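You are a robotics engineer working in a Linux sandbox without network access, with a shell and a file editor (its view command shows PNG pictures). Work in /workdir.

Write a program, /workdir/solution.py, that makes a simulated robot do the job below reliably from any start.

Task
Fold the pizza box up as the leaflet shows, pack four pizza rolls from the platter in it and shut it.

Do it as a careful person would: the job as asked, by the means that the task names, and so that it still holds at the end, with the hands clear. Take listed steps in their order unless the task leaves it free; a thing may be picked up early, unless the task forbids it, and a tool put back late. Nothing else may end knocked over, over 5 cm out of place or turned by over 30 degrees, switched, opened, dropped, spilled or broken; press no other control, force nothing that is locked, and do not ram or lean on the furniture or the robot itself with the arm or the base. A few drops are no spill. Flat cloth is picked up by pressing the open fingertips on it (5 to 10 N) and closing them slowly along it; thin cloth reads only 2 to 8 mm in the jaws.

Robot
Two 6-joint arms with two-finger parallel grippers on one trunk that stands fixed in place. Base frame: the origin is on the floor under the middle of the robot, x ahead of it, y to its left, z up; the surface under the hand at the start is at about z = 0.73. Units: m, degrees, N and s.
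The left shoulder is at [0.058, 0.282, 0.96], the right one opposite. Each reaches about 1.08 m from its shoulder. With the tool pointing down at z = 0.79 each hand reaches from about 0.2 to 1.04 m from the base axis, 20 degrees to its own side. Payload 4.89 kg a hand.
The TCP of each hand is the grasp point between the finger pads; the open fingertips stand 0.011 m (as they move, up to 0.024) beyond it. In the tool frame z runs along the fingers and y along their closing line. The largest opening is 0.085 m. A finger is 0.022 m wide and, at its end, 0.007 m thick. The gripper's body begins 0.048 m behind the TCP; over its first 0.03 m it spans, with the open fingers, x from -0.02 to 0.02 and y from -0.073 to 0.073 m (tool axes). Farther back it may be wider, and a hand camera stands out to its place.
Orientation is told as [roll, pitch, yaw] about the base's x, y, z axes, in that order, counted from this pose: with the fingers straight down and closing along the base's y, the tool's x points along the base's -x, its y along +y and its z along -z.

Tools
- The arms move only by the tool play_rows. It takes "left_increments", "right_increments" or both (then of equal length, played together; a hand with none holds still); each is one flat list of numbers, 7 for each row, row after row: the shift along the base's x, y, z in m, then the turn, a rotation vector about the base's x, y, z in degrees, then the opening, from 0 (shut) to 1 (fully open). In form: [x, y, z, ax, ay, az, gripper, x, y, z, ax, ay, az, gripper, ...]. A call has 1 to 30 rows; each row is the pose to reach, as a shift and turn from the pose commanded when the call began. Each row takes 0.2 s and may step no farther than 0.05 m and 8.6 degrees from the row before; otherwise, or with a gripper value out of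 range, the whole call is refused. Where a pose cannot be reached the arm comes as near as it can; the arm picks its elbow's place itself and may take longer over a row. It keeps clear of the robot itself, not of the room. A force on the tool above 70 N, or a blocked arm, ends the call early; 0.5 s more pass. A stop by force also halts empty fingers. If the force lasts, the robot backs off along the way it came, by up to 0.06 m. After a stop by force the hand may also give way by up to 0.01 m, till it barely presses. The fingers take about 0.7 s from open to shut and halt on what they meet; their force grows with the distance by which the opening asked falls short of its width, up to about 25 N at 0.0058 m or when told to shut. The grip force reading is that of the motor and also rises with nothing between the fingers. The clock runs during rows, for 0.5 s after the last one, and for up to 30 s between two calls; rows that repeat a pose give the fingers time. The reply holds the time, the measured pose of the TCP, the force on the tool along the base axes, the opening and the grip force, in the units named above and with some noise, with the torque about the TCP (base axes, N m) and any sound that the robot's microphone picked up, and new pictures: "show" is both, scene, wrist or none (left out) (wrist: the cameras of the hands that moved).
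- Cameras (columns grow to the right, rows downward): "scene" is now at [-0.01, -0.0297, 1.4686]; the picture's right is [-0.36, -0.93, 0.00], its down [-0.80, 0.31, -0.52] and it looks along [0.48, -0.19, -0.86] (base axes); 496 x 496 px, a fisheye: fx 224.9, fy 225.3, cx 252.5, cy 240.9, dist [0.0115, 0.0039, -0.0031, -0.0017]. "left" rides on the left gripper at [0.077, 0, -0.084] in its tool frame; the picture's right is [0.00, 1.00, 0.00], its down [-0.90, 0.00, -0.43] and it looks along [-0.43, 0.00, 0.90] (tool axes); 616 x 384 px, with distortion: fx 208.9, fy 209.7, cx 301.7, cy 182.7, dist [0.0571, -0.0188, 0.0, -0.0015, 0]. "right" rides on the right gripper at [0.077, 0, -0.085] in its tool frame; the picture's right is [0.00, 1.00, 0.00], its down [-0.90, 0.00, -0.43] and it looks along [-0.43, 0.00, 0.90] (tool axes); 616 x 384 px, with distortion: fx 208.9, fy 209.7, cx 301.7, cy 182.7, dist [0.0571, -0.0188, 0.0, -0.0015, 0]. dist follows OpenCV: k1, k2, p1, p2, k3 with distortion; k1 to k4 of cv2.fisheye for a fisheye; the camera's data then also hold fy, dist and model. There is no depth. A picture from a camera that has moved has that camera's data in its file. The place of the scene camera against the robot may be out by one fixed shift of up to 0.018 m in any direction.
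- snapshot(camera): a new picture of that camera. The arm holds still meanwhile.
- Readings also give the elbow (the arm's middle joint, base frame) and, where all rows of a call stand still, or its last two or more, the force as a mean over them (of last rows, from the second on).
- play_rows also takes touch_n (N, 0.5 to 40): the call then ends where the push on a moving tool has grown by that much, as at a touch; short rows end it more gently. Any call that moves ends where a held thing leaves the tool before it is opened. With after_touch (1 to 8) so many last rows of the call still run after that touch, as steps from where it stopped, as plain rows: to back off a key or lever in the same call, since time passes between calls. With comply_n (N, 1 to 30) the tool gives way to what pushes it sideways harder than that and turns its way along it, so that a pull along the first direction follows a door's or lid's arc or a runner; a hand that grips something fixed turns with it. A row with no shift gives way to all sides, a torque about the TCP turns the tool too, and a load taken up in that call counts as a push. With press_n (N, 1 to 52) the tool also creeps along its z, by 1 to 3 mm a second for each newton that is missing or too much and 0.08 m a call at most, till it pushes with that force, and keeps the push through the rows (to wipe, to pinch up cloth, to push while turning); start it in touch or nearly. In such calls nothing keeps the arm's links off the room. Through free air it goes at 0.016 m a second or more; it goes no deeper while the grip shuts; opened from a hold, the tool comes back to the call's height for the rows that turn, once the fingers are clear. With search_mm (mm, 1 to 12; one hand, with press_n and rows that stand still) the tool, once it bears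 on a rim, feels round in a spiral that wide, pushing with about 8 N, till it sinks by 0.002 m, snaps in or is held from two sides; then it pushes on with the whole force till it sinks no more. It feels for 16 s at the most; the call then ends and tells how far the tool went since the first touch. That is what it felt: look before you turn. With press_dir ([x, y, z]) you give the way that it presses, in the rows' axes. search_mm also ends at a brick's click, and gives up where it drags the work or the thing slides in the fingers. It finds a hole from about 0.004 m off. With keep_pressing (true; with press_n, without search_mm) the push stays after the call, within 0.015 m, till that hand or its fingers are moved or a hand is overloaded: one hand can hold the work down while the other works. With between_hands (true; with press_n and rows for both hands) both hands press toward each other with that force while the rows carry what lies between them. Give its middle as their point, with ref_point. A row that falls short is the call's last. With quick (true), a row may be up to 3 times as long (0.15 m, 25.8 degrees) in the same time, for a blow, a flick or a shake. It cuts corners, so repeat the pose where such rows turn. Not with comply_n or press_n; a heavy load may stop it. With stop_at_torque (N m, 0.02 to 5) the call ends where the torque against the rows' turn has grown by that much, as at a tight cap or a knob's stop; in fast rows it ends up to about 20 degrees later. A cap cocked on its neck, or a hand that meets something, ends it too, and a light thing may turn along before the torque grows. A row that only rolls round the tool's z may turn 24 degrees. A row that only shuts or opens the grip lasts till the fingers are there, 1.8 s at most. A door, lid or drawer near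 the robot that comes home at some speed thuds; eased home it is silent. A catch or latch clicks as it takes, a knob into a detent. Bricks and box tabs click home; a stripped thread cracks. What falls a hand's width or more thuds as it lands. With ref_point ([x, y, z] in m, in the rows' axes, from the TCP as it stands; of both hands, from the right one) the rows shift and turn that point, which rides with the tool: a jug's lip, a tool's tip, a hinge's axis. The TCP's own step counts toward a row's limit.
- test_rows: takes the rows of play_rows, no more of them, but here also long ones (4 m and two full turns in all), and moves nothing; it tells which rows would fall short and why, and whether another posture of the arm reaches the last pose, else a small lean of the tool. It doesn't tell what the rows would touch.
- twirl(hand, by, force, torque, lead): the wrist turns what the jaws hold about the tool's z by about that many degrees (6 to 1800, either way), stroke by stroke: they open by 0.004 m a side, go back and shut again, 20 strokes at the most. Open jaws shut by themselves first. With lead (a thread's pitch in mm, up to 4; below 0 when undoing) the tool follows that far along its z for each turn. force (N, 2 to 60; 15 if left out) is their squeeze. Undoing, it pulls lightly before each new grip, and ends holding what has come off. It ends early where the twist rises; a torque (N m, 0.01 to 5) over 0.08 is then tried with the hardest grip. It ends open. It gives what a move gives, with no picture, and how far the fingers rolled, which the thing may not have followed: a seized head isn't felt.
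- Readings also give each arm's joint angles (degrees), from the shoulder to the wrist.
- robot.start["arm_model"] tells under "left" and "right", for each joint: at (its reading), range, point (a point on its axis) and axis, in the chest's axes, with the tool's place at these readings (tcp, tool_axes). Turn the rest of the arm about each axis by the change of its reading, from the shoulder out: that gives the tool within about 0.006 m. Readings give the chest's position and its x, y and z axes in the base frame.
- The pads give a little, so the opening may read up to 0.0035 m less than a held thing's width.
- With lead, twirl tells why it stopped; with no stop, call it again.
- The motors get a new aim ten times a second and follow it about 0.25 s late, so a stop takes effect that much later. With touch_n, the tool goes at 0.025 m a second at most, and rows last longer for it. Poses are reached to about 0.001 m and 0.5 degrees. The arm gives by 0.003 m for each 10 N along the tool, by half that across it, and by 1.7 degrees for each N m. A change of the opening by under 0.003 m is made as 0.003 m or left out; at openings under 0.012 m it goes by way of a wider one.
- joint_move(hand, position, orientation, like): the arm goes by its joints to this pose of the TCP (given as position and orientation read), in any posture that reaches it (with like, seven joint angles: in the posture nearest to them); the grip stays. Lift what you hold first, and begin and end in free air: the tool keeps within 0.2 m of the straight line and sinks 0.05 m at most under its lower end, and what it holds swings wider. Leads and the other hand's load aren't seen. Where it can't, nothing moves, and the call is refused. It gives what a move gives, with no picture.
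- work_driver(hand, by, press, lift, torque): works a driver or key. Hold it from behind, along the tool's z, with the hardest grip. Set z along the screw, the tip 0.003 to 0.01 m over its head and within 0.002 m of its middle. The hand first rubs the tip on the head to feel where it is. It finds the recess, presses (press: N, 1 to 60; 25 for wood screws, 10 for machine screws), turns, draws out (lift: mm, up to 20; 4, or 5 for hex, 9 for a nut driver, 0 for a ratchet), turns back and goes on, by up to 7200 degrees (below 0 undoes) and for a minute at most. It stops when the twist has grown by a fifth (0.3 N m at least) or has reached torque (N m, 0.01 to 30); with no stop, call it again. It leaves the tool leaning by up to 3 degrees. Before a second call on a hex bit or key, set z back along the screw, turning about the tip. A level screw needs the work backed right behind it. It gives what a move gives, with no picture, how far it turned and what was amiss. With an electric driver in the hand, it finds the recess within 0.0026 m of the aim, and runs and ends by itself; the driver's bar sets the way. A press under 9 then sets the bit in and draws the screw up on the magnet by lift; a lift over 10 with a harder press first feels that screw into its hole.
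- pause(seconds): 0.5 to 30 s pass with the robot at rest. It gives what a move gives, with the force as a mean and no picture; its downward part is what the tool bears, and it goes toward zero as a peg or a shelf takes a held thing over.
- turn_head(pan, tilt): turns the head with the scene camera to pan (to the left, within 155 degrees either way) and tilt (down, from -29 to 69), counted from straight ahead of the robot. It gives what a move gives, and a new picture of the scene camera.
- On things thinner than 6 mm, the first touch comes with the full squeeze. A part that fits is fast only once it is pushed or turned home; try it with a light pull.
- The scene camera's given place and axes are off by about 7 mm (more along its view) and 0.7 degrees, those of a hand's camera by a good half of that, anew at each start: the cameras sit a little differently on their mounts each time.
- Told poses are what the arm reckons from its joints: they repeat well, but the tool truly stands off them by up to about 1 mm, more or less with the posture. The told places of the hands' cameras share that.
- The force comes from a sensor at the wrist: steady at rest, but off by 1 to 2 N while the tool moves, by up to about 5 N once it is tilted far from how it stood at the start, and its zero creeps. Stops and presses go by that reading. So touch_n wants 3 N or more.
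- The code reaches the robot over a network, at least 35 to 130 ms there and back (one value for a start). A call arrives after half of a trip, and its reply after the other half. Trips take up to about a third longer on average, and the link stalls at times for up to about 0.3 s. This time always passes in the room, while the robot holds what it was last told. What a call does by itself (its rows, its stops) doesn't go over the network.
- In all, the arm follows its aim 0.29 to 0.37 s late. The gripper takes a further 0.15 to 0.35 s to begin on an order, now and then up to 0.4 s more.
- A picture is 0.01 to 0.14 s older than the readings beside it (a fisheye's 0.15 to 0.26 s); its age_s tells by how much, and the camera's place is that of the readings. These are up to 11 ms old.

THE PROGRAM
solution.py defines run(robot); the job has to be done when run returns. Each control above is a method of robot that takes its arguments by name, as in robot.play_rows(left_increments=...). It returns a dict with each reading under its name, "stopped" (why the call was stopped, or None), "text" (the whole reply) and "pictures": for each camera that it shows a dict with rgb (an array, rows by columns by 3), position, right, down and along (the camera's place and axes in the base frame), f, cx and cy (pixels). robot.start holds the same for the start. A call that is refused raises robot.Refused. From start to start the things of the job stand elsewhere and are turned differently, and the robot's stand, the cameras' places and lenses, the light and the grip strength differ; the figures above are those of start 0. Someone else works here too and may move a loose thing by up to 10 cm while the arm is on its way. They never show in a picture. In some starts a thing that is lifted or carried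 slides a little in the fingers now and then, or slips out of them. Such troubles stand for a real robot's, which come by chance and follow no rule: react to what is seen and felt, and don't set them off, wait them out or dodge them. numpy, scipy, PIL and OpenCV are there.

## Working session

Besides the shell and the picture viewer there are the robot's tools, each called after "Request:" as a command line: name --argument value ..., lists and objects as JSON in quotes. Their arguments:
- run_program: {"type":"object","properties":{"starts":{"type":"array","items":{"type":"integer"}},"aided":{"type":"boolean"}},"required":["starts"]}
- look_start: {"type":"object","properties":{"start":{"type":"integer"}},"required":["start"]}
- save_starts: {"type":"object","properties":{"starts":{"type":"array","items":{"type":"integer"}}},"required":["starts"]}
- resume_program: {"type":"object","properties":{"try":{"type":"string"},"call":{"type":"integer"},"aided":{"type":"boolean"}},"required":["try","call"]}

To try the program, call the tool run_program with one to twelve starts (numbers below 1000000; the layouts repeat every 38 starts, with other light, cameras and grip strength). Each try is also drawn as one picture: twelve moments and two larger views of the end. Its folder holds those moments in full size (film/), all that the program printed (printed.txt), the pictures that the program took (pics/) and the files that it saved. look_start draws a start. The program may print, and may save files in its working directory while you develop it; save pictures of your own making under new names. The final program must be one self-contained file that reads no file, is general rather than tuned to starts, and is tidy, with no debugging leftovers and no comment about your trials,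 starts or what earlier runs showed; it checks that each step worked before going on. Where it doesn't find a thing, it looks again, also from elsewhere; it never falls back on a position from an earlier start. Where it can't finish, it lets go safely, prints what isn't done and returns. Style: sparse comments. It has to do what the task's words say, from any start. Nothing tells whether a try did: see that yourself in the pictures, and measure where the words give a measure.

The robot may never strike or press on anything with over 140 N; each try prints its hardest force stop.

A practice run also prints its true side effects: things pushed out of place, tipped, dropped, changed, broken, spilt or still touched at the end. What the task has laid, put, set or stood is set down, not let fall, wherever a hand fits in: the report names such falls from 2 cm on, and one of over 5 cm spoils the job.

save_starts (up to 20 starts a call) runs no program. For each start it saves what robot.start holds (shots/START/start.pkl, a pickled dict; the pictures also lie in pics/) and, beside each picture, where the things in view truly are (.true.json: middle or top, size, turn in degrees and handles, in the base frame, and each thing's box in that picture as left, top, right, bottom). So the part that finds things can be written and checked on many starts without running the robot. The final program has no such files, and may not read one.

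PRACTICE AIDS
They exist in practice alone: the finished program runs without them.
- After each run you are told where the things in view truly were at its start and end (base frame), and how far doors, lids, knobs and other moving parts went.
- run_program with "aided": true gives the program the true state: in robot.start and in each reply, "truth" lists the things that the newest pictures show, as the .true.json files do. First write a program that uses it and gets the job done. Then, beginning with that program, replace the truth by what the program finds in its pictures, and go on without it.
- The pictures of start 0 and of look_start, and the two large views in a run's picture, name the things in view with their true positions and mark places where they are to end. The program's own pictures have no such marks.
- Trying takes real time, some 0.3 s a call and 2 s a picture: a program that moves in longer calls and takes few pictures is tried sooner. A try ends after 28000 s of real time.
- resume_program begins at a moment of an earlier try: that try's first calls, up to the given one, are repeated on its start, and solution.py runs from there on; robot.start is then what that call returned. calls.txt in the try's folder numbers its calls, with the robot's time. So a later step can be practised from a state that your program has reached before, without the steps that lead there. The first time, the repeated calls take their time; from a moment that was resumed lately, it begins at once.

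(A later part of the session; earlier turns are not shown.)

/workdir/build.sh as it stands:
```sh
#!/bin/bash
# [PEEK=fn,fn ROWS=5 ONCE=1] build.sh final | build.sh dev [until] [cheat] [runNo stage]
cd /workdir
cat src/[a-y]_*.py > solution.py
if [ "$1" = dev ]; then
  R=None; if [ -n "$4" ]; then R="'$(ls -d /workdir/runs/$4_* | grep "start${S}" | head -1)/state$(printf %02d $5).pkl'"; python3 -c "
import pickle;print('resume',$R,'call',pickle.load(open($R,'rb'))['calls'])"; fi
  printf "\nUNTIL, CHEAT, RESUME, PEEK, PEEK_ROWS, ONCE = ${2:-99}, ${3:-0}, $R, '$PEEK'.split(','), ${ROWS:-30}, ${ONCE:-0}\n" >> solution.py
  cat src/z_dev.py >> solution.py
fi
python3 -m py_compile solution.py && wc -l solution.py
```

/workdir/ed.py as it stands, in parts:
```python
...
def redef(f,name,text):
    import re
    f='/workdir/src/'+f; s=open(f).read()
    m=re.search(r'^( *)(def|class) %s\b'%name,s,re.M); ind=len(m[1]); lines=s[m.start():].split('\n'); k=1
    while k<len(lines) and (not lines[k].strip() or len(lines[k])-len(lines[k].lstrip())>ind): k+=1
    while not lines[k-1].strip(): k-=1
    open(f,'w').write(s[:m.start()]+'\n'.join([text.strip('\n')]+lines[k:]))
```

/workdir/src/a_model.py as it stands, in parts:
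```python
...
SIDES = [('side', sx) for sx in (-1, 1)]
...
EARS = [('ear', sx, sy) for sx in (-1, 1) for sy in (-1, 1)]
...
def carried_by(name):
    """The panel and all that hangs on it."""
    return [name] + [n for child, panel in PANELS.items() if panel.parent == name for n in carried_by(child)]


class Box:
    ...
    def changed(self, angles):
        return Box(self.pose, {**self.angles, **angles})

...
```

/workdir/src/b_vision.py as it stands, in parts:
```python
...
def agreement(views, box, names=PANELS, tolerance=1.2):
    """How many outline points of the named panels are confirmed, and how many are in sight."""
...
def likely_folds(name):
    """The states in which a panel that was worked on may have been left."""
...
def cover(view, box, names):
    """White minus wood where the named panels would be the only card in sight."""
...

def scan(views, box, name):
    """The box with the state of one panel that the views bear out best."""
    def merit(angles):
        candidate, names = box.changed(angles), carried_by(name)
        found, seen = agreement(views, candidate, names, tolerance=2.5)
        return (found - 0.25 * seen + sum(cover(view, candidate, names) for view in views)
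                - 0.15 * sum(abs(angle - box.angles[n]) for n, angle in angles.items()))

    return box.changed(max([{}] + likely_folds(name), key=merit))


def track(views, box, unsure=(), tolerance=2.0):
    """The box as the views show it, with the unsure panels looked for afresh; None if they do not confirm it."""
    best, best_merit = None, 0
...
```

```bash
cd /workdir && cat src/h_pack.py src/i_shut.py src/y_run.py src/z_dev.py; cat ev.py dev.py ed.py mv.sh
```

```text
# ---------------------------------------------------------------- packing

SPOTS = [(sx * 0.033, sy * 0.033 + 0.003) for sy in (1, -1) for sx in (-1, 1)]
AROUND_ROLL, ON_ROLL, OFF_ROLL = 0.072, 0.0455, 0.06
GRIP_HEIGHT = 0.013
MOST_TILT_IN_BOX = 20


def find_rolls(view, middle, reach=0.24):
    """Centres of the rolls round a place: the discs that have a roll's colour at foot and top, and sauce."""
    cell = 0.002
    steps = span(reach, cell)
    cells = (middle[:2] + grid(steps, steps)).reshape(len(steps), len(steps), 2)
    mask = np.ones(cells.shape[:2], np.float32)
    for height in (ROLL_FOOT + 0.004, ROLL_FOOT + ROLL_HEIGHT - 0.003):
        pixels = view.project(np.dstack([cells, np.full(mask.shape, TABLE + height)]))
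        mask = np.minimum(mask, np.nan_to_num(view.sample(pixels, is_roll(view.rgb, view.level).astype(np.float32))))
    radius = np.hypot(*np.meshgrid(span(0.034, cell), span(0.034, cell)))
    disc, ring = radius < ROLL_RADIUS, (radius >= ROLL_RADIUS) & (radius < 0.034)
    scores = cv2.filter2D(mask, -1, disc / disc.sum() - ring / ring.sum(), borderType=cv2.BORDER_CONSTANT)
    scores, rolls = cv2.GaussianBlur(scores, (0, 0), 1), []
    while scores.max() > 0.45:
        centre = cells[np.unravel_index(scores.argmax(), scores.shape)]
        distance = np.linalg.norm(cells - centre, axis=2)
        scores[distance < 1.6 * ROLL_RADIUS] = 0
        red, green, _ = view.sample(pixels[distance < 0.7 * ROLL_RADIUS][None], view.rgb)[0].T
        if np.mean(green < 0.62 * red) > 0.25:
            rolls.append(centre)
    return np.reshape(rolls, (-1, 2))


def in_box_frame(box, points):
    return (points - box.pose[:2]) @ turn(Z, box.pose[2])[:2, :2]


def reach_for(bench, centre, others=(), above=0.0, tilts=range(-24, 57, 2)):
    """The pose that takes a roll with the least tilt and with room for the fingers, and that tilt."""
    arm, aim = bench.hands.arms[LEFT], bench.hands.aim[LEFT]
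    cameras, tilts = grid(np.arange(0, 360, 4), np.array(tilts)).T
    axes = tool(cameras) @ turn(Y, tilts)
    along, slant = axes[..., 2], np.abs(sin(tilts))[:, None]
    tips = np.array([*centre, TABLE + GRIP_HEIGHT]) + 0.004 * slant * Z - 0.005 * along * [1, 1, 0]
    positions = tips - along * (finger_length(ON_ROLL) + above)
    margin = np.minimum(arm.margin(positions, axes), arm.margin(positions - 0.08 * along, axes))
    fingers = tips[:, None, :2] + np.array([-0.04, 0.04])[:, None] * axes[:, None, :2, 1]
    room = np.abs((np.abs(in_box_frame(bench.box, fingers)) - (HALF_X, HALF_Y)).max(-1)).min(1)
    for other in others:
        room = np.minimum(room, np.linalg.norm(fingers - other, axis=-1).min(1) - ROLL_RADIUS)
    room = np.minimum(room, bench.ground.at(bench.ground.leaflet, positions + axes @ [0.08, 0, -0.09]) - 0.03)
    rolling = np.abs(arm.posture(positions, axes)[1] - arm.posture(aim.position, aim.axes)[1])
    costs = (np.abs(tilts) + 0.03 * rolling + 3000 * np.maximum(0, 0.022 - room)
             + 600 * np.maximum(0, 0.012 - margin) + 1000 * (margin < 0))
    best = costs.argmin()
    if margin[best] < 0:
        raise Setback('a roll is out of reach')
    return Pose(positions[best], axes[best], AROUND_ROLL), abs(tilts[best])


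def look_for_rolls(bench, middle, distance):
    bench.hands.travel({LEFT: reach_for(bench, middle, above=distance)[0].opened(OPEN)}, HOVER)
    return find_rolls(bench.view(LEFT), middle)


def free_spots(bench):
    """Look into the box; returns the empty spots, and the rolls in sight that are not on one."""
    for _ in range(3):
        bench.hands.travel({LEFT: bench.lookout(LEFT, 0.02, 0.14).opened(OPEN)}, HOVER)
        views = [bench.view(hand) for hand in HANDS]
        if bench.look(views) < 0.02:
            break
    rolls = find_rolls(views[0], bench.box.pose)
    on_spot = np.linalg.norm(in_box_frame(bench.box, rolls)[:, None] - SPOTS, axis=2) < 0.014
    return [spot for spot, taken in zip(SPOTS, on_spot.any(0)) if not taken], rolls[~on_spot.any(1)]


def unpacked(bench, rolls):
    """Those of the rolls that are not on a spot: first any that lie askew in the box, then the nearest."""
    local = in_box_frame(bench.box, rolls)
    loose = np.linalg.norm(local[:, None] - SPOTS, axis=2).min(1) >= 0.014
    order = np.linalg.norm(rolls - bench.hands.arms[LEFT].base[:2], axis=1) - (np.abs(local).max(1) < HALF_X)
    return rolls[loose][order[loose].argsort()]


def take_roll(bench, centre):
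    """Take the roll that lies nearest to a place; returns where it lay and the tilt of the tool."""
    hands, rolls = bench.hands, np.array([centre])
    for _ in range(4):
        others = [roll for roll in rolls if np.linalg.norm(roll - centre) > ROLL_RADIUS]
        pose, tilt = reach_for(bench, centre, others)
        hover = pose.shifted(-0.075 * pose.axes[:, 2])
        hands.travel({LEFT: hover}, 0.085)
        rolls = find_rolls(bench.view(LEFT), centre)
        loose = unpacked(bench, rolls)
        if not len(loose):
            return None
        seen = loose[np.linalg.norm(loose - centre, axis=1).argmin()]
        shift, centre = np.r_[seen - centre, 0], seen
        if len(rolls) == len(others) + 1 or _:
            if np.linalg.norm(shift) < 0.006 and hands.arms[LEFT].margin(pose.position + shift, pose.axes) > -0.002:
                break
    else:
        return None
    pose, idle = pose.shifted(shift), hands.force(LEFT)
    hands.move({LEFT: [hover.shifted(shift), pose.shifted(-0.022 * pose.axes[:, 2])]}, 0.02)
    if hands.move({LEFT: [pose]}, SLOW, touch_n=4):
        hands.grip(LEFT, ON_ROLL)
    if not holds_roll(hands):
        hands.grip(LEFT, AROUND_ROLL)
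        hands.back_off({LEFT: 0.07})
        return None
    return centre, tilt


def holds_roll(hands):
    return hands.aim[LEFT].gap == ON_ROLL and hands.measured(LEFT).gap > ON_ROLL + 0.0009


def put_roll(bench, goal):
    """Carry the roll low, though over the walls of the box, and set it down."""
    hands = bench.hands
    start = hands.aim[LEFT]
    lifted, above = start.shifted(-0.02 * start.axes[:, 2]), goal.opened(ON_ROLL)
    path = [lifted, hands.halfway(LEFT, lifted, above), above]
    path = [lifted] + [row[LEFT] for row in hands.rows({LEFT: path}, 0.03)][1:]
    for index, pose in enumerate(path):
        distance = np.abs(in_box_frame(bench.box, pose.tip()[:2])).max()
        height = np.interp(distance, [0.15, 0.19], [0.082, 0.052])
        path[index] = pose.shifted(Z * (TABLE + height - pose.tip()[2]))
    hands.move({LEFT: [lifted] + path}, 0.035, rest=1)
    if holds_roll(hands):
        hands.move({LEFT: [above.shifted(0.015 * Z)]}, 0.02)
        hands.move({LEFT: [above]}, SLOW, touch_n=3)
    hands.grip(LEFT, OFF_ROLL)
    hands.back_off({LEFT: 0.07})


def pack_rolls(bench):
    ground, rolls, near = bench.ground, np.zeros((0, 2)), None
    platter = ground.corner + ground.CELL * np.array(np.unravel_index(ground.platter.argmin(), ground.platter.shape))[::-1]
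    for _ in range(12):
        spots, beside = free_spots(bench)
        if not spots:
            return
        rolls = unpacked(bench, np.vstack([rolls, beside]))
        for middle, distance in ((platter, 0.15), (platter, 0.28), (bench.box.pose[:2], 0.3)):
            if len(rolls) < len(spots):
                rolls = unpacked(bench, look_for_rolls(bench, middle, distance))
        if not len(rolls):
            raise Setback('no more rolls are found')
        taken, rolls = take_roll(bench, rolls[0]), rolls[1:]
        if not taken:
            rolls = rolls[:0]
            continue
        centre, tilt = taken
        if tilt > MOST_TILT_IN_BOX and near is not None:
            # too slanted to be set down between the walls: bring it nearer on the platter first
            put_roll(bench, bench.hands.aim[LEFT].shifted(np.r_[near - centre, 0]))
            rolls = np.vstack([near, rolls])
            continue
        near = centre if near is None else near
        x, y = spots[0]
        height = GRIP_HEIGHT - 0.001 + 0.8 * ROLL_RADIUS * sin(tilt)
        put_roll(bench, fingertip(bench.box, (x, y, height), tool(-90 + 45 * np.sign(x * y)), ON_ROLL))
    raise Setback('the rolls are not all in the box')


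# ---------------------------------------------------------------- shutting

def on_lid(box, lid, x, along, above=0.0, back=90):
    """Box-frame point on the outer face of the lid, at these angles of the lid and the back wall."""
    return box.changed({'back': back, 'lid': lid}).point('lid', (x, HALF_Y + WALL + along, -above))


def block(bench, hand, height):
    """Set a hand's fingertips against its own end of the box, so that the box cannot slide that way."""
    sy = END[hand]

    def pose(away):
        return fingertip(bench.box, (0, sy * (HALF_Y + away), height), tool(CAMERA_SIDE[hand], (0, sy), 25), 0.07,
                         edge=-sy * Y)

    bench.hands.travel({hand: pose(0.03).shifted(0.05 * Z)}, HOVER if hand == LEFT else bench.clearance())
    bench.hands.move({hand: [pose(0.02), pose(0.002)]}, STEADY, rest=1)
    return [pose(0.025), pose(0.025).shifted(0.09 * Z)]


def tuck_wings(bench):
    """Tip the lid forward, push a wing in with each hand and lower the lid until the sides hold the wings."""
    hands = bench.hands
    bench.look()
    if bench.angle('back') > 75 and bench.angle('lid') > 55:
        return
    box, back, lid = bench.box, bench.angle('back'), min(bench.angle('lid'), 35)

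    def pose(hand, lid, out, above=0.0, back=90, along=0.15, lean=37):
        """The inner fingertip on the lid and the outer one beside the wing."""
        sx = -END[hand]
        axes = turn(X, -min(55, 0.6 * (180 - back - lid))) @ tool(CAMERA_SIDE[hand], (sx, 0), lean)
        point = on_lid(box, lid, sx * (LID_X + CARD / 2 + out - 0.05 * cos(37)), along, above, back)
        return fingertip(box, point, axes, 0.05, -sx * X, -Y)

    def both(*places):
        return {hand: [pose(hand, *place) for place in places] for hand in HANDS}

    unblock = block(bench, LEFT, 0.02)
    bench.travel({RIGHT: pose(RIGHT, lid, 0.022, 0.04, back, 0.22, 12)})
    bench.expect({'back': 50, 'lid': 22})
    rising = [pose(RIGHT, lid, 0.022, 0, b, lean=np.interp(b, [back, 90], [12, 37])) for b in np.linspace(back, 90, 10)]
    hands.move({RIGHT: [pose(RIGHT, lid, 0.022, 0.03, back, lean=12)] + rising + [pose(RIGHT, 35, 0.022)]}, 0.02, rest=1)
    hands.move({LEFT: unblock}, 0.03)
    hands.move({LEFT: [pose(LEFT, 35, 0.1, along=0.22), pose(LEFT, 35, 0.05, 0.04), pose(LEFT, 35, 0.022, 0.012)]}, 0.03)
    for push in (-0.009, -0.013, -0.016):
        hands.move(both((35, 0.022), (35, push)), SLOW, rest=1)
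        lowered = hands.move(both(*((a, push) for a in range(38, 71, 4))), SLOW, touch_n=7)
        if lowered:
            break
        hands.move(both((35, push), (35, 0.022)), SLOW)
    last = 70 if lowered else 35
    hands.move(both((last, 0.022), (last, 0.03, 0.06)), STEADY, rest=1)
    if not lowered:
        raise Setback('a wing catches on its side')
    bench.expect({'back': 90, 'lid': 68, **dict.fromkeys(WINGS, 88)})
    hands.travel({hand: bench.lookout(hand, END[hand] * 0.12, 0.17) for hand in HANDS}, 0.17)
    bench.look()
    if bench.angle('back') < 75 or bench.angle('lid') < 55:
        raise Setback('the wings do not hold the lid')


def shut_lid(bench):
    """Guide the flap in behind the front wall and press the lid home."""
    hands, box = bench.hands, bench.box

    def guiding(lid, out, above=0.0):
        """The inner fingertip on the lid and the outer one in front of the flap."""
        point = on_lid(box, lid, 0, LID_LENGTH + CARD / 2 + out - 0.04 * cos(32), above)
        return fingertip(box, point, tool(0, (0, -1), lid - 58), 0.04, Y)

    def pressing(height):
        return fingertip(box, (0, -0.06, height), tool(-90), 0.07)

    unblock = block(bench, RIGHT, 0.04)
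    lid = bench.angle('lid')
    bench.expect({'back': 90})
    if lid < 80:
        bench.travel({LEFT: guiding(lid, 0.018, 0.045)})
        hands.move({LEFT: [guiding(lid, 0.018, 0.005), guiding(70, 0.014), guiding(70, -0.007)]}, SLOW, rest=1)
        lowered = hands.move({LEFT: [guiding(a, -0.007) for a in range(72, 81, 2)]}, 0.004, touch_n=6)
        hands.move({LEFT: [guiding(78, 0.012, 0.003), guiding(78, 0.015, 0.04)]}, STEADY, rest=1)
        if not lowered:
            raise Setback('the flap catches on the front wall')
    hands.travel({LEFT: pressing(0.1)}, HOVER)
    hands.move({LEFT: [pressing(0.085)]}, STEADY)
    hands.move({LEFT: [pressing(WALL + 0.0005)]}, SLOW, touch_n=10)
    hands.wait(4)
    bench.expect({'back': 90, 'lid': 90})
    hands.move({LEFT: [pressing(0.1)], RIGHT: unblock}, STEADY, rest=1)
    hands.travel({hand: bench.lookout(hand, END[hand] * 0.12, 0.15) for hand in HANDS}, 0.15)
    bench.look()
    if bench.angle('back') < 84 or bench.angle('back') + bench.angle('lid') < 175:
        raise Setback('the lid does not stay shut')


# ---------------------------------------------------------------- the job

ATTEMPTS = 3
STEPS = [
    ('place the blank', set_up),
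    ('raise the left side', raise_side, -1),
    ('raise the right side', raise_side, 1),
    ('fold in the left back ear', fold_ear, -1, 1),
    ('fold in the right back ear', fold_ear, 1, 1),
    ('fold in the left front ear', fold_ear, -1, -1),
    ('fold in the right front ear', fold_ear, 1, -1),
    ('raise the front wall', raise_front),
    ('roll the front wall over', roll_over),
    ('raise the back wall', raise_back),
    ('fold the flap', crease_flap),
    ('fold the left wing', crease_wing, -1),
    ('fold the right wing', crease_wing, 1),
    ('raise the lid', raise_lid),
    ('pack the rolls', pack_rolls),
    ('tuck the wings in', tuck_wings),
    ('shut the lid', shut_lid),
]


def perform(bench, title, step, *arguments):
    for bench.attempt in range(ATTEMPTS):
        try:
            step(bench, *arguments)
            bench.unsure.clear()
            return True
        except Setback as setback:
            print(f'{title}: {setback}')
            bench.withdraw()
    return False


def run(robot):
    bench = Bench(robot)
    for index, step in enumerate(STEPS):
        if not perform(bench, *step):
            print('Not done:', ', '.join(title for title, *_ in STEPS[index:]))
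            return


# ---------------------------------------------------------------- DEV HARNESS
import pickle, time, os, traceback
np.set_printoptions(precision=4, suppress=True, linewidth=200)
TN = {'back wall': 'back', 'left back ear': ('ear', -1, 1), 'right back ear': ('ear', 1, 1), 'left front ear': ('ear', -1, -1),
      'right front ear': ('ear', 1, -1), 'lid': 'lid', 'left lid wing': ('wing', -1), 'right lid wing': ('wing', 1),
      'left side': ('side', -1), 'right side': ('side', 1), 'lid flap': 'flap', 'inner wall': 'inner', 'wall top': 'top', 'front wall': 'front'}
SHORT = dict(zip([*TN.values(), 'base'], 'BW LBE RBE LFE RFE LID LW RW LS RS FL IW WT FW TILT'.split()))


class Spy:
    def __init__(s, robot, calls):
        s.r, s.start, s.Refused, s.calls, s.T, s.pics, s.rolls, s.t = robot, robot.start, robot.Refused, calls, {}, [], [], 0
        s.log = open('moves.txt', 'w'); s.bench = None; s.seen = {}; s.note(robot.start)

    def note(s, r):
        s.t = r.get('t', s.t)
        if r.get('pictures'):
            s.pics += list(r['pictures'].items())
            for x in r.get('truth') or []:
                if x['name'] == 'pizza roll':
                    s.rolls = [q for q in s.rolls if np.hypot(*np.subtract(q['centre'][:2], x['centre'][:2])) > .03] + [x]
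                else:
                    s.T[x['name']] = dict(x, t=s.t)

    def __getattr__(s, name):
        def call(**k):
            peek = name == 'play_rows' and peeking()
            if peek: k['show'] = 'wrist'
            r = getattr(s.r, name)(**k); s.calls += 1; s.note(r)
            if name != 'snapshot' and s.bench and s.bench.box:
                B = turn(Z, s.bench.box.pose[2]); o = place(s.bench.box.pose, [0, 0, 0]); f = lambda v: '(' + ' '.join('%.1f' % x for x in v) + ')'
                who = [fr.name for fr in traceback.extract_stack() if fr.name not in ('call', 'move', 'perform', 'run', '<module>', '_run_code', '_run_module_code', 'run_path', '_run_module_as_main')][-2:]
                a = '#%d t%.0f %s' % (s.calls, r['t'], '.'.join(who))
                for h in HANDS:
                    R = Rotation.from_euler('xyz', r[h + '_orientation'], degrees=True).as_matrix() @ tool(180)
                    tip = Pose(r[h + '_position'], R, min(OPEN, r[h + '_finger_gap'])).tip()
                    a += ' %s%s F%s g%.1f' % (h[0].upper(), f(B.T @ (tip - o) * 1000), f(B.T @ r[h + '_wrist_force']), r[h + '_finger_gap'] * 1000)
                ex = [l[:110] for l in r['text'].split('\n') if 'heard' in l or 'short by' in l]
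                if r.get('stopped'): ex.append(r['stopped'][:90])
                if peek and s.truebox():
                    tb = s.truebox(); e = B.T @ [*(tb.pose - s.bench.box.pose)[:2], 0] * 1000
                    a += ' box(%.0f %.0f %.0f)' % (e[0], e[1], wrap(tb.pose[2] - s.bench.box.pose[2])) + ''.join(' %s=%.0f' % (SHORT[n], tb.angles[n]) for n in SHORT if abs(tb.angles[n] - s.seen.get(n, 0)) > 1)
                    s.seen.update({n: v for n, v in tb.angles.items() if abs(v - s.seen.get(n, 0)) > 1})
                print(a, *ex, file=s.log, flush=True)
                ex = [x for x in ex if 'held thing' not in x]
                if ex: print('   #%d' % s.calls, '.'.join(who), *ex)
            return r
        return call

    def truebox(s):
        if 'pizza box' not in s.T: return None
        T = s.T; b = T['pizza box']; yaw = b['yaw']
        K = {'back wall': (0, .0915), 'front wall': (0, -.0915), 'left side': (-.0865, 0), 'right side': (.0865, 0), 'lid': (0, .1425), 'lid flap': (0, .3155)}
        A = [(0, 0)]; Bq = [b['centre'][:2]]
        for k, v in K.items():
            x = T.get('pizza box ' + k)
            if x and abs(x['pivot'][2] - .7315) < .002 and abs(x['t'] - b['t']) < 1.5: A.append(v); Bq.append(x['pivot'][:2])
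        A = np.array(A, float); Bq = np.array(Bq)
        if len(A) > 2:
            a = (A - A.mean(0)) @ [1, 1j]; c = (Bq - Bq.mean(0)) @ [1, 1j]
            yaw += np.clip(wrap(np.degrees(np.angle((c * a.conj()).sum())) - yaw), -.5, .5)
        o = (Bq - A @ turn(Z, yaw)[:2, :2].T).mean(0)
        box = Box((*o, yaw)).changed({v: T['pizza box ' + k]['now'] for k, v in TN.items() if 'pizza box ' + k in T})
        box.fresh = [v for k, v in TN.items() if 'pizza box ' + k in T and abs(T['pizza box ' + k]['t'] - s.t) < .9]
        if b.get('tilt'): box.angles['base'] = b['tilt']; box.angles['back'] -= b['tilt']
        return box


def peeking():
    names = [fr.name for fr in traceback.extract_stack()]
    return any(n in PEEK for n in names) and not any(n in names for n in ('travel', 'hold', 'let_go'))


_move = Hands.move
def move(s, *a, **k):
    global ROWS_PER_CALL
    ROWS_PER_CALL = PEEK_ROWS if peeking() else 30
    return _move(s, *a, **k)
Hands.move = move


_track = track
def track(views, box, names=(), tolerance=1.5):
    k = dict(tolerance=tolerance); names = list(names)
    spy = SPY[0]; t0 = time.time(); got = _track(views, box, names, **k); true = spy.truebox()
    who = [fr.name for fr in traceback.extract_stack() if fr.name not in ('track', 'look', 'perform', 'run', '<module>')][-1]
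    pickle.dump(dict(pics=[(v.name, v.picture, spy.bench.cameras[v.name].mount.copy(), spy.bench.cameras[v.name].tint) for v in views], prior=vars(box),
                     names=names, true=true and vars(true), who=who, k=k), open('look%03d.pkl' % spy.calls, 'wb'))
    a = '  #%d t%.0f %s' % (spy.calls, spy.t, who); bad = got is None
    if got: a += ' %d/%d' % agreement(views, got, **k)
    else: a += ' LOST'
    if got and true:
        e = turn(Z, true.pose[2]).T @ [*(got.pose - true.pose)[:2], 0] * 1000
        a += ' err %.1f %.1f %.1f' % (e[0], e[1], wrap(got.pose[2] - true.pose[2])); bad = np.abs(e).max() > 4
        bad |= any(abs(got.angles[n] - true.angles[n]) > 10 for n in names if n in true.fresh)
    if got and not true: a += ' %s' % got.pose + ''.join(' %s=%.0f' % (SHORT[n], got.angles[n]) for n in names)
    if true:
        ref = got or box
        a += ''.join(' %s=%.0f/%.0f' % (SHORT[n], ref.angles[n], true.angles[n]) for n in SHORT if (n in names or abs(ref.angles[n] - true.angles[n]) > 4) and n in true.fresh + ['base'])
    print(a + (' BAD' if bad else ''), '%.1fs' % (time.time() - t0))
    if bad and true and CHEAT and who != 'survey':
        true.pose[2] = box.pose[2] + wrap(true.pose[2] - box.pose[2])
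        true = Box(true.pose, box.changed({n: true.angles[n] for n in true.fresh + ['base'] if abs(true.angles[n] - box.angles[n]) > 2}).angles)
        return true
    return got


_find_rolls = find_rolls
def find_rolls(view, middle, *a):
    spy = SPY[0]; got = _find_rolls(view, middle, *a); true = np.array([x['centre'][:2] for x in spy.rolls] or [[9, 9]])
    who = [fr.name for fr in traceback.extract_stack()][-2]
    c = spy.bench.cameras[view.name]
    pickle.dump(dict(pics=[(view.name, view.picture, c.mount.copy(), c.tint)], prior=vars(spy.bench.box), middle=middle, true=None, rolls=true, who=who), open('roll%03d.pkl' % spy.calls, 'wb'))
    print('  #%d t%.0f %s' % (spy.calls, spy.t, who), *['(%.0f %.0f)e%.0f' % (*in_box_frame(spy.bench.box, g) * 1000, min(99, np.linalg.norm(true - g, axis=1).min() * 1000)) for g in got])
    return got


SPY = [None]
def run(robot):
    state = pickle.load(open(RESUME, 'rb')) if RESUME else None
    spy = SPY[0] = Spy(robot, state['calls'] if state else 0)
    if state:
        bench = Bench.__new__(Bench); bench.robot = spy; bench.unsure = set(); bench.tolerance = 2.0; bench.attempt = 0
        robot.start['arm_model'] = state.get('model') or pickle.load(open('/workdir/shots/25/start.pkl', 'rb'))['arm_model']; bench.hands = Hands(spy)
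        mk = lambda C, d: (lambda o: (o.__dict__.update(d), o)[1])(C.__new__(C))
        bench.__dict__.update(state['plain']); bench.tolerance = 2.0
        bench.hands.arms = {h: mk(Arm, d) for h, d in state['arms'].items()}; bench.cameras = {h: mk(Camera, d) for h, d in state['cameras'].items()}
        bench.box = mk(Box, state['box']); bench.ground = mk(Ground, state['ground']); bench.hands.aim = {h: mk(Pose, d) for h, d in state['aim'].items()}
        spy.T = state['T']
    else:
        bench = Bench(spy)
    spy.bench = bench
    global ATTEMPTS
    if ONCE: ATTEMPTS = 1
    for index, step in enumerate(STEPS):
        if state and index < state['index']: continue
        if index:
            pickle.dump(dict(index=index, calls=spy.calls, model=robot.start['arm_model'], arms={h: vars(a) for h, a in bench.hands.arms.items()}, cameras={h: vars(a) for h, a in bench.cameras.items()},
                             box=vars(bench.box), ground=vars(bench.ground), aim={h: vars(a) for h, a in bench.hands.aim.items()}, T=spy.T,
                             plain={k: v for k, v in vars(bench).items() if k not in ('robot', 'hands', 'arms', 'cameras', 'box', 'ground')}), open('state%02d.pkl' % index, 'wb'))
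        if index >= UNTIL: return
        print('[%d] #%d t%.0f %s' % (index, spy.calls, spy.t, step[0]), bench.box.pose.round(3) if bench.box else '')
        if not perform(bench, *step):
            print('Not done:', step[0]); return
    print('ALL DONE #%d t%.0f' % (spy.calls, spy.t))
# ev.py glob...: offline check of track() on saved looks
from dev import *
import sys,time
for pat in sys.argv[1:]:
  r,_,n=pat.partition('/')
  for f in sorted(glob.glob('runs/%s_*/look%s.pkl'%(r,n or '*'))):
    d=load(f); t=d['true']; p=d['prior']; names=set(d['names'])
    if int(r)<=41:
        names={'front' if n in('top','inner') else 'back' if n=='lid' else n for n in names}
        if p.angles['front']==90: p=p.changed(LATCHED)
        for n in SIDES:
            if n in names: p=p.changed({('ear',n[1],s):-12 for s in (-1,1) if p.angles['ear',n[1],s]==0})
        if r=='041' and 156<=int(f[-7:-4])<=191: names.add('base'); p=p.changed({'back':0,'lid':0,'base':5})
        if r=='041' and int(f[-7:-4])==156: p=p.changed({'flap':86,'back':4,'base':0});names.discard('base')
    if int(r)>41 and d['fresh']: t=t.changed({n:p.angles[n] for n in PANELS if n not in d['fresh']+['base']})
    t0=time.time(); k=dict(tolerance=5 if d['who'] in ('survey','slide_to_workplace') else 2)
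    g=track(d['views'],p,names,**k); a='%s/%s %s %s'%(f[5:8],f[-7:-4],d['who'],[SHORT[n] for n in names])
    if g is None: print(a,'LOST'); continue
    if t:
        e=turn(Z,t.pose[2]).T@[*(g.pose-t.pose)[:2],0]*1000; a+=' err %.1f %.1f %.1f '%(e[0],e[1],wrap(g.pose[2]-t.pose[2]))
    print(a,'%d/%d'%agreement(d['views'],g,tolerance=k.get('tolerance',1.5)),ang(g,t,4),'%.1fs'%(time.time()-t0))
# dev helpers: loads the src parts as one module
import glob, numpy as np, cv2, json, pickle
from PIL import Image
src=''.join(open(f).read() for f in sorted(glob.glob('/workdir/src/[a-y]_*.py')))
exec(compile(src,'src','exec'))
np.set_printoptions(precision=4,suppress=True,linewidth=200)
import cam
def overlay(view,box,scale=2,reach=3):
    im=cv2.resize(view.picture['rgb'],None,fx=scale,fy=scale,interpolation=cv2.INTER_CUBIC)
    o=Outline(view,box); m=o.match(reach)
    for p,d,s in zip(o.pixels,m,o.seen):
        c=(0,200,0) if abs(d)<1.2 else (255,0,0) if s else (80,80,255)
        cv2.circle(im,tuple(int(x) for x in ((p+.5)*scale-.5)*16),int(16*1.3),c,-1,cv2.LINE_AA,4)
    return im if view.name=='scene' else im[::-1,::-1]
def sheet(ims,cols,path='tmp/a.png'):
    w=max(m.shape[1] for m in ims); h=max(m.shape[0] for m in ims)
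    W=np.zeros((h*((len(ims)+cols-1)//cols),w*cols,3),np.uint8)
    for i,m in enumerate(ims): W[h*(i//cols):,w*(i%cols):][:m.shape[0],:m.shape[1]]=m
    Image.fromarray(W).save(path)
def truepose(T):
    b=T['pizza box']; yaw=b['yaw']
    K={'back wall':(0,.0915),'front wall':(0,-.0915),'left side':(-.0865,0),'right side':(.0865,0),'lid':(0,.1425),'lid flap':(0,.3155)}
    A=[(0,0)];Bq=[b['centre'][:2]]
    for k,v in K.items():
        if 'pizza box '+k in T and abs(T['pizza box '+k]['pivot'][2]-.7315)<.002: A.append(v); Bq.append(T['pizza box '+k]['pivot'][:2])
    A=np.array(A,float);Bq=np.array(Bq)
    if len(A)>2:
        a=(A-A.mean(0))@[1,1j]; c=(Bq-Bq.mean(0))@[1,1j]; y2=np.degrees(np.angle((c*a.conj()).sum()))
        yaw+=np.clip(wrap(y2-yaw),-.5,.5)
    o=(Bq-A@turn(Z,yaw)[:2,:2].T).mean(0)
    return np.array([o[0],o[1],yaw])
SHORT=dict(zip(['back',('ear',-1,1),('ear',1,1),('ear',-1,-1),('ear',1,-1),'lid',('wing',-1),('wing',1),('side',-1),('side',1),'flap','inner','top','front','base'],'BW LBE RBE LFE RFE LID LW RW LS RS FL IW WT FW TILT'.split()))
LONG={v:k for k,v in SHORT.items()}
def load(f):
    if not f.endswith('pkl'):
        r,n=f.split('/'); f=glob.glob('/workdir/runs/%s_*/look%03d.pkl'%(r,int(n)))[0]
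    d=pickle.load(open(f,'rb')); views=[]
    for name,pic,mount,tint in d['pics']:
        c=Camera(name); c.mount=mount; c.tint=tint; views.append(View(c,pic))
    mk=lambda b:b and Box(b['pose'],b['angles'])
    d['views']=views; d['fresh']=d['true'] and d['true'].get('fresh'); d['prior']=mk(d['prior']); d['true']=mk(d['true']); return d
def ang(b,ref=None,thr=3): return ' '.join('%s=%.0f'%(SHORT[n],b.angles[n])+('/%.0f'%ref.angles[n] if ref else '') for n in SHORT if abs(b.angles[n]-(ref.angles[n] if ref else 0))>thr)
def wire(view,box,scale=3,crop=None,names=None):
    im=cv2.resize(view.picture['rgb'],None,fx=scale,fy=scale,interpolation=cv2.INTER_CUBIC); fr=box.frames(); o=view.camera()[0]
    for n in names or PANELS:
        R,s=fr[n]; c=PANELS[n].corners
        for dz,col in ((0,(255,0,0)),(CARD,(0,160,255))):
            pts=np.concatenate([np.linspace(a,b,12) for a,b in zip(c,np.roll(c,-1,0))])+[0,0,dz]
            p=view.project(pts@R.T+s)
            cv2.polylines(im,[np.int32(((p+.5)*scale-.5)*16)],True,col,1,cv2.LINE_AA,4)
    im=im if view.name=='scene' else im[::-1,::-1]
    return im if crop is None else im[crop[1]*scale:crop[3]*scale,crop[0]*scale:crop[2]*scale]
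def sub(f,a,b):
    f='/workdir/src/'+f; s=open(f).read(); assert s.count(a)==1,(f,a,s.count(a)); open(f,'w').write(s.replace(a,b))
def redef(f,name,text):
    import re
    f='/workdir/src/'+f; s=open(f).read()
    m=re.search(r'^( *)(def|class) %s\b'%name,s,re.M); ind=len(m[1]); lines=s[m.start():].split('\n'); k=1
    while k<len(lines) and (not lines[k].strip() or len(lines[k])-len(lines[k].lstrip())>ind): k+=1
    while not lines[k-1].strip(): k-=1
    open(f,'w').write(s[:m.start()]+'\n'.join([text.strip('\n')]+lines[k:]))
#!/bin/bash
# mv.sh [L|R|B] [from] [to] [run]: moves of the last run
d=$(ls -d /workdir/runs/${4}* | tail -1)
awk -v a=${2:-0} -v b=${3:-9999} '{n=substr($1,2)+0} n>=a&&n<=b' $d/moves.txt | sed -E 's/ stopped in row ([0-9]+).*held thing.*/ HT\1/; s/^(#[0-9]+ t[0-9]+) [a-z_]+\./\1 /' | { if [ "$1" = L ]; then sed -E 's/ R\([^)]*\) F\([^)]*\) g[0-9.]+//'; elif [ "$1" = R ]; then sed -E 's/ L\([^)]*\) F\([^)]*\) g[0-9.]+//'; else cat; fi; }
```

```bash
cd /workdir && python3 - <<'E'
from ed import *
redef('b_vision.py','scan','''
def scan(views, box, name):
    """The box with the state of one panel that the views bear out best."""
    def merit(angles):
        candidate, names = box.changed(angles), carried_by(name)
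        found, seen = agreement(views, candidate, names, tolerance=2.5)
        change = sum(abs(angle - box.angles[n]) for n, angle in angles.items())
        if name in SIDES + EARS:
            return found - 0.25 * seen - 0.15 * change + sum(cover(view, candidate, names) for view in views)
        return found - 0.4 * seen - 0.05 * change

    return box.changed(max([{}] + likely_folds(name), key=merit))
''')
E
python3 ev.py 042 041 2>&1 | cut -c1-170
```

```text
042/004 survey [] err 4.3 0.8 -0.0  527/534  0.1s
042/007 slide_to_workplace [] err 4.0 -1.3 -0.1  262/292  0.2s
042/013 slide_to_workplace [] err 4.3 0.4 0.0  354/374  0.4s
042/016 slide_to_workplace [] err 4.3 -1.7 -0.0  257/289  0.2s
042/023 slide_to_workplace [] err 4.5 -0.2 0.1  354/364  0.2s
042/026 slide_to_workplace [] err 4.5 -1.5 -0.1  259/290  0.3s
042/032 slide_to_workplace [] err 4.4 -0.0 0.2  358/368  0.1s
042/035 slide_to_workplace [] err 4.5 -1.3 -0.1  260/290  0.1s
042/041 slide_to_workplace [] err 4.4 -0.5 0.2  358/376  0.1s
042/056 hold [] err 0.5 0.8 0.1  301/302  0.1s
042/060 hold [] err 0.8 0.5 0.3  184/190  0.2s
042/071 fold ['LBE', 'LFE', 'LS'] err 0.4 0.5 0.2  137/161  0.9s
042/082 fold ['RBE', 'RFE', 'RS'] err -0.4 -1.2 0.1  127/135 RBE=3/-11 RS=82/86 0.7s
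042/090 fold_ear ['LBE'] err 0.2 0.5 0.0  123/168  1.1s
042/098 fold_ear ['RBE'] err 0.5 0.6 -0.1  129/150  0.3s
042/102 hold [] err 0.3 0.9 0.1  211/229  0.1s
042/106 hold [] err 0.4 0.8 0.1  180/203  0.1s
042/114 fold_ear ['LFE'] err -0.0 1.4 -0.0  166/204  0.3s
042/122 fold_ear ['RFE'] err 0.5 0.7 0.1  182/214  0.4s
042/137 raise_front ['FW'] err 0.8 -0.1 0.3  145/183  1.8s
042/151 roll_over ['FW'] err 0.9 -0.3 0.5  85/96  0.8s
042/156 hold [] err 0.8 0.9 0.1  213/230  0.1s
042/160 hold [] err 1.4 0.9 0.2  136/150  0.1s
042/176 hold ['FL'] err 2.2 -0.1 0.3  109/123 FL=76/84 0.3s
042/180 hold ['TILT', 'FL'] err 0.6 -1.0 -0.0  32/61 LID=0/7 FL=76/83 0.9s
042/183 raise_back ['TILT', 'FL'] err 1.6 0.6 0.3  137/141  0.4s
042/189 fold ['FL'] err 1.3 0.9 0.2  109/119 FL=92/103 0.3s
042/200 fold ['LW'] err 0.8 0.9 -0.0  105/131  0.3s
042/215 hold [] err 0.9 1.7 0.0  132/133  0.1s
042/219 hold ['TILT'] err 1.9 0.3 0.2  80/129  0.7s
042/230 fold ['TILT', 'RW'] err 1.0 0.1 0.0  92/149  0.9s
042/234 hold [] err 0.6 1.5 0.0  180/205  0.2s
042/245 hold [] err 0.3 1.4 0.0  181/205  0.1s
042/256 hold [] err 0.5 1.3 0.1  188/211  0.1s
041/125 roll_over ['FW'] err -1.0 -1.5 -0.0  90/105  0.7s
041/130 hold [] err -1.5 0.4 0.1  234/251  0.1s
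041/134 hold [] err -1.0 0.4 0.1  145/160  0.1s
041/156 hold [] err -0.0 1.1 0.4  131/137  0.1s
041/160 hold ['TILT'] err -1.9 1.0 -0.4  39/72 BW=0/5 LID=0/5 TILT=4/0 0.7s
041/163 raise_back ['TILT', 'FL'] err 0.0 1.4 0.3  145/147 BW=0/5 TILT=5/0 0.4s
041/169 fold ['TILT', 'FL'] err -0.1 1.4 0.2  128/148 BW=0/5 FL=95/103 TILT=5/0 0.4s
041/180 fold ['TILT', 'LW'] err -0.6 0.8 0.2  119/139 BW=0/5 TILT=5/0 0.4s
041/191 fold ['TILT', 'RW'] err -0.4 0.3 0.1  113/166 BW=0/5 TILT=5/0 1.0s
041/195 hold [] err -1.1 0.5 -0.1  207/231  0.2s
041/199 hold [] err -0.5 0.3 0.1  129/143  0.2s
041/201 raise_lid ['BW'] err -0.6 0.2 0.1  124/139  1.8s
041/214 raise_lid ['BW'] err -0.0 1.2 -0.3  85/100 BW=43/5 1.6s
```

```bash
cd /workdir && PEEK=tuck_wings,shut_lid ROWS=12 ./build.sh dev 99 1 042 13; ls runs | tail -3
```

```text
resume /workdir/runs/042_start0/state13.pkl call 230
1663 solution.py
040_start25
041_start25
042_start0
```

Request:
resume_program --try "042_start0" --call 230 --aided true

```text
start 0: the program crashed; ended at 467 s after 13 calls; force stops 0; side effects: pizza box is still touched; pizza box lid is still touched; picture: runs/043_start0/film.png
truly, at the start (base frame, m): pizza box middle [0.675, -0.1, 0.731], turned 122.0 degrees; pizza roll middle [0.95, 0.065, 0.745], turned -105.0 degrees; pizza box inside top [0.674, -0.101, 0.733], turned 122.0 degrees; pizza roll middle [0.885, 0.13, 0.745], turned 115.0 degrees; pizza roll middle [0.945, 0.189, 0.745], turned 45.0 degrees; pizza roll middle [1.01, 0.124, 0.745], turned -175.0 degrees; pizza box back wall middle [0.575, -0.162, 0.731], turned to -0.0 degrees (shut 90.0, open 0.0); pizza box left back ear middle [0.634, -0.257, 0.731], turned to 0.0 degrees (shut 90.0, open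 0.0); pizza box lid middle [0.48, -0.22, 0.731], turned to 0.0 degrees (shut 90.0, open 0.0); pizza box left lid wing middle [0.53, -0.309, 0.731], turned to 0.0 degrees (shut 90.0, open 0.0); pizza box left side middle [0.734, -0.196, 0.731], turned to 0.0 degrees (shut 90.0, open 0.0); pizza box right back ear middle [0.517, -0.066, 0.731], turned to 0.0 degrees (shut 90.0, open 0.0); pizza box right lid wing middle [0.424, -0.135, 0.731], turned to 0.0 degrees (shut 90.0, open 0.0); pizza box lid flap middle [0.388, -0.277, 0.731], turned to 0.0 degrees (shut 90.0, open 0.0); pizza box right side middle [0.616, -0.005, 0.731], turned to 0.0 degrees (shut 90.0, open 0.0); pizza box right front ear middle [0.717, 0.057, 0.731], turned to -0.0 degrees (shut 90.0, open 0.0)
truly, at the end (base frame, m): pizza box middle [0.64, -0.077, 0.731], turned 147.0 degrees; pizza box lid flap middle [0.657, -0.052, 0.902], turned to 99.6 degrees (shut 90.0, open 0.0); pizza box inner wall middle [0.687, -0.007, 0.758], turned to 97.8 degrees (shut 90.0, open 0.0); pizza box front wall middle [0.691, -0.001, 0.757], turned to 89.5 degrees (shut 90.0, open 0.0); pizza box wall top middle [0.689, -0.003, 0.783], turned to 81.3 degrees (shut 90.0, open 0.0); pizza box right front ear middle [0.641, 0.028, 0.757], turned to 89.6 degrees (shut 90.0, open 0.0); pizza box left side middle [0.713, -0.125, 0.757], turned to 89.7 degrees (shut 90.0, open 0.0); pizza box right side middle [0.568, -0.03, 0.757], turned to 89.7 degrees (shut 90.0, open 0.0); pizza box lid middle [0.62, -0.108, 0.85], turned to 38.0 degrees (shut 90.0, open 0.0); pizza box back wall middle [0.59, -0.154, 0.757], turned to 90.5 degrees (shut 90.0, open 0.0); pizza box right lid wing middle [0.553, -0.045, 0.842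], turned to 62.8 degrees (shut 90.0, open 0.0); pizza box left back ear middle [0.64, -0.183, 0.757], turned to 90.0 degrees (shut 90.0, open 0.0); pizza box right back ear middle [0.543, -0.119, 0.757], turned to 90.0 degrees (shut 90.0, open 0.0); pizza box leaflet middle [0.952, -0.225, 0.863], turned -134.0 degrees
truly, parts that move: pizza box back wall turns from 90 (shut) to 0 (open) degrees: -0 at the start, -0 to 90.5 on the way, 90.5 at the end; pizza box left back ear turns from 90 (shut) to 0 (open) degrees: 0 at the start, -31.6 to 151 on the way, 90 at the end; pizza box lid turns from 90 (shut) to 0 (open) degrees: 0 at the start, -1.3 to 38 on the way, 38 at the end; pizza box left lid wing turns from 90 (shut) to 0 (open) degrees: 0 at the start, 0 to 113.5 on the way, 64.7 at the end; pizza box left side turns from 90 (shut) to 0 (open) degrees: 0 at the start, 0 to 147.7 on the way, 89.7 at the end; pizza box right back ear turns from 90 (shut) to 0 (open) degrees: 0 at the start, -26.8 to 149.7 on the way, 90 at the end; pizza box right lid wing turns from 90 (shut) to 0 (open) degrees: 0 at the start, 0 to 110.2 on the way, 62.8 at the end; pizza box lid flap turns from 90 (shut) to 0 (open) degrees: 0 at the start, 0 to 172 on the way, 99.6 at the end
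[13] #230 t440 raise the lid [  0.639  -0.077 146.551]
  #234 t445 hold 182/206 err 0.7 1.1 0.1 0.2s
  #238 t450 hold 120/137 err 1.8 0.1 0.2 0.2s
   #242 raise_lid right hand out of reach, approached as far as the arm can: row 15 (row 15: the arm would meet the other arm; s
raise the lid: a hand cannot reach its place
   #243 withdraw.let_go left hand out of reach, approached as far as the arm can: row 1 (row 1: the arm would meet the other arm; shor
Traceback (most recent call last):
  File "solution.py", line 1500, in perform
    step(bench, *arguments)
    ~~~~^^^^^^^^^^^^^^^^^^^
  File "solution.py", line 1201, in raise_lid
    hands.move({RIGHT: rising(range(60, 91, 5), 0.205) + closing(range(85, 49, -5))}, 0.02, rest=1)
    ~~~~~~~~~~^^^^^^^^^^^^^^^^^^^^^^^^^^^^^^^^^^^^^^^^^^^^^^^^^^^^^^^^^^^^^^^^^^^^^^^^^^^^^^^^^^^^^
  File "solution.py", line 1596, in move
    return _move(s, *a, **k)
  File "solution.py", line 711, in move
    raise Setback('a hand cannot reach its place')
<run_path>.Setback: a hand cannot reach its place

During handling of the above exception, another exception occurred:

Traceback (most recent call last):
  File "solution.py", line 1661, in run
    if not perform(bench, *step):
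           ~~~~~~~^^^^^^^^^^^^^^
  File "solution.py", line 1505, in perform
    bench.withdraw()
    ~~~~~~~~~~~~~~^^
  File "solution.py", line 918, in withdraw
    self.let_go()
    ~~~~~~~~~~~^^
  File "solution.py", line 853, in let_go
    self.hands.move({hand: [self.hands.aim[hand].shifted(0.04 * Z)]}, STEADY, rest=1)
    ~~~~~~~~~~~~~~~^^^^^^^^^^^^^^^^^^^^^^^^^^^^^^^^^^^^^^^^^^^^^^^^^^^^^^^^^^^^^^^^^^
  File "solution.py", line 1596, in move
    return _move(s, *a, **k)
  File "solution.py", line 711, in move
    raise Setback('a hand cannot reach its place')
<run_path>.Setback: a hand cannot reach its place
```

```bash
cd /workdir && cat runs/043_start0/moves.txt | cut -c1-400; tail -5 runs/043_start0/calls.txt | cut -c1-300; ls runs/043_start0 runs/043_start0/film
```

```text
#231 t442 hold.let_go L(1.1 181.0 27.5) F(-0.1 -0.9 -0.5) g40.0 R(91.8 245.3 121.4) F(-0.4 0.2 -0.6) g49.6 stopped in row 5 (left hand): the held thing left the tool; the commanded pose is now the 
#232 t445 travel.travel L(0.1 -40.0 89.6) F(-0.4 -0.9 0.2) g39.6 R(0.8 280.2 120.0) F(-0.2 -0.2 -0.3) g49.6
#235 t448 raise_lid.hold L(-0.1 -40.5 11.3) F(-0.3 -0.9 -0.3) g39.6 R(1.1 280.0 119.9) F(-0.3 -0.3 -0.2) g49.6
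#236 t450 raise_lid.hold L(-0.8 -40.6 6.2) F(5.1 0.7 25.1) g42.0 R(1.6 280.2 120.3) F(-0.4 -0.4 -0.3) g49.6
#239 t455 travel.travel L(-2.2 -39.7 6.2) F(7.5 1.3 35.8) g42.4 R(-0.6 287.0 107.7) F(0.2 -1.4 -0.9) g85.2
#240 t461 raise_lid L(-2.5 -39.7 6.2) F(6.7 1.2 35.4) g42.4 R(0.3 192.2 185.1) F(0.1 -0.8 -1.3) g85.2
#241 t463 raise_lid L(-2.5 -39.7 6.2) F(6.5 1.3 35.3) g42.4 R(0.5 166.7 203.1) F(-0.0 -0.7 -1.3) g85.2
#242 t466 raise_lid L(-2.6 -39.7 6.2) F(6.5 1.3 35.6) g42.4 R(0.2 -37.8 196.5) F(-0.2 0.3 -0.7) g85.2 right hand out of reach, approached as far as the arm can: row 15 (row 15: the arm would meet the other arm; s
#243 t467 withdraw.let_go L(-2.6 -39.7 6.2) F(6.6 1.3 35.4) g42.4 R(0.1 -37.7 196.6) F(-0.1 -0.2 -1.1) g85.2 left hand out of reach, approached as far as the arm can: row 1 (row 1: the arm would meet the other arm; shor
239 454.8 s play_rows
240 461.4 s play_rows
241 462.9 s play_rows
242 466.5 s play_rows
243 467.4 s play_rows
runs/043_start0:
calls.txt
film
film.png
look234.pkl
look238.pkl
moves.txt
pics
printed.txt
solution.py
state13.pkl

runs/043_start0/film:
00_0s.png
01_22s.png
02_46s.png
03_69s.png
04_97s.png
05_125s.png
06_161s.png
07_203s.png
08_255s.png
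09_317s.png
10_395s.png
11_467s.png
```

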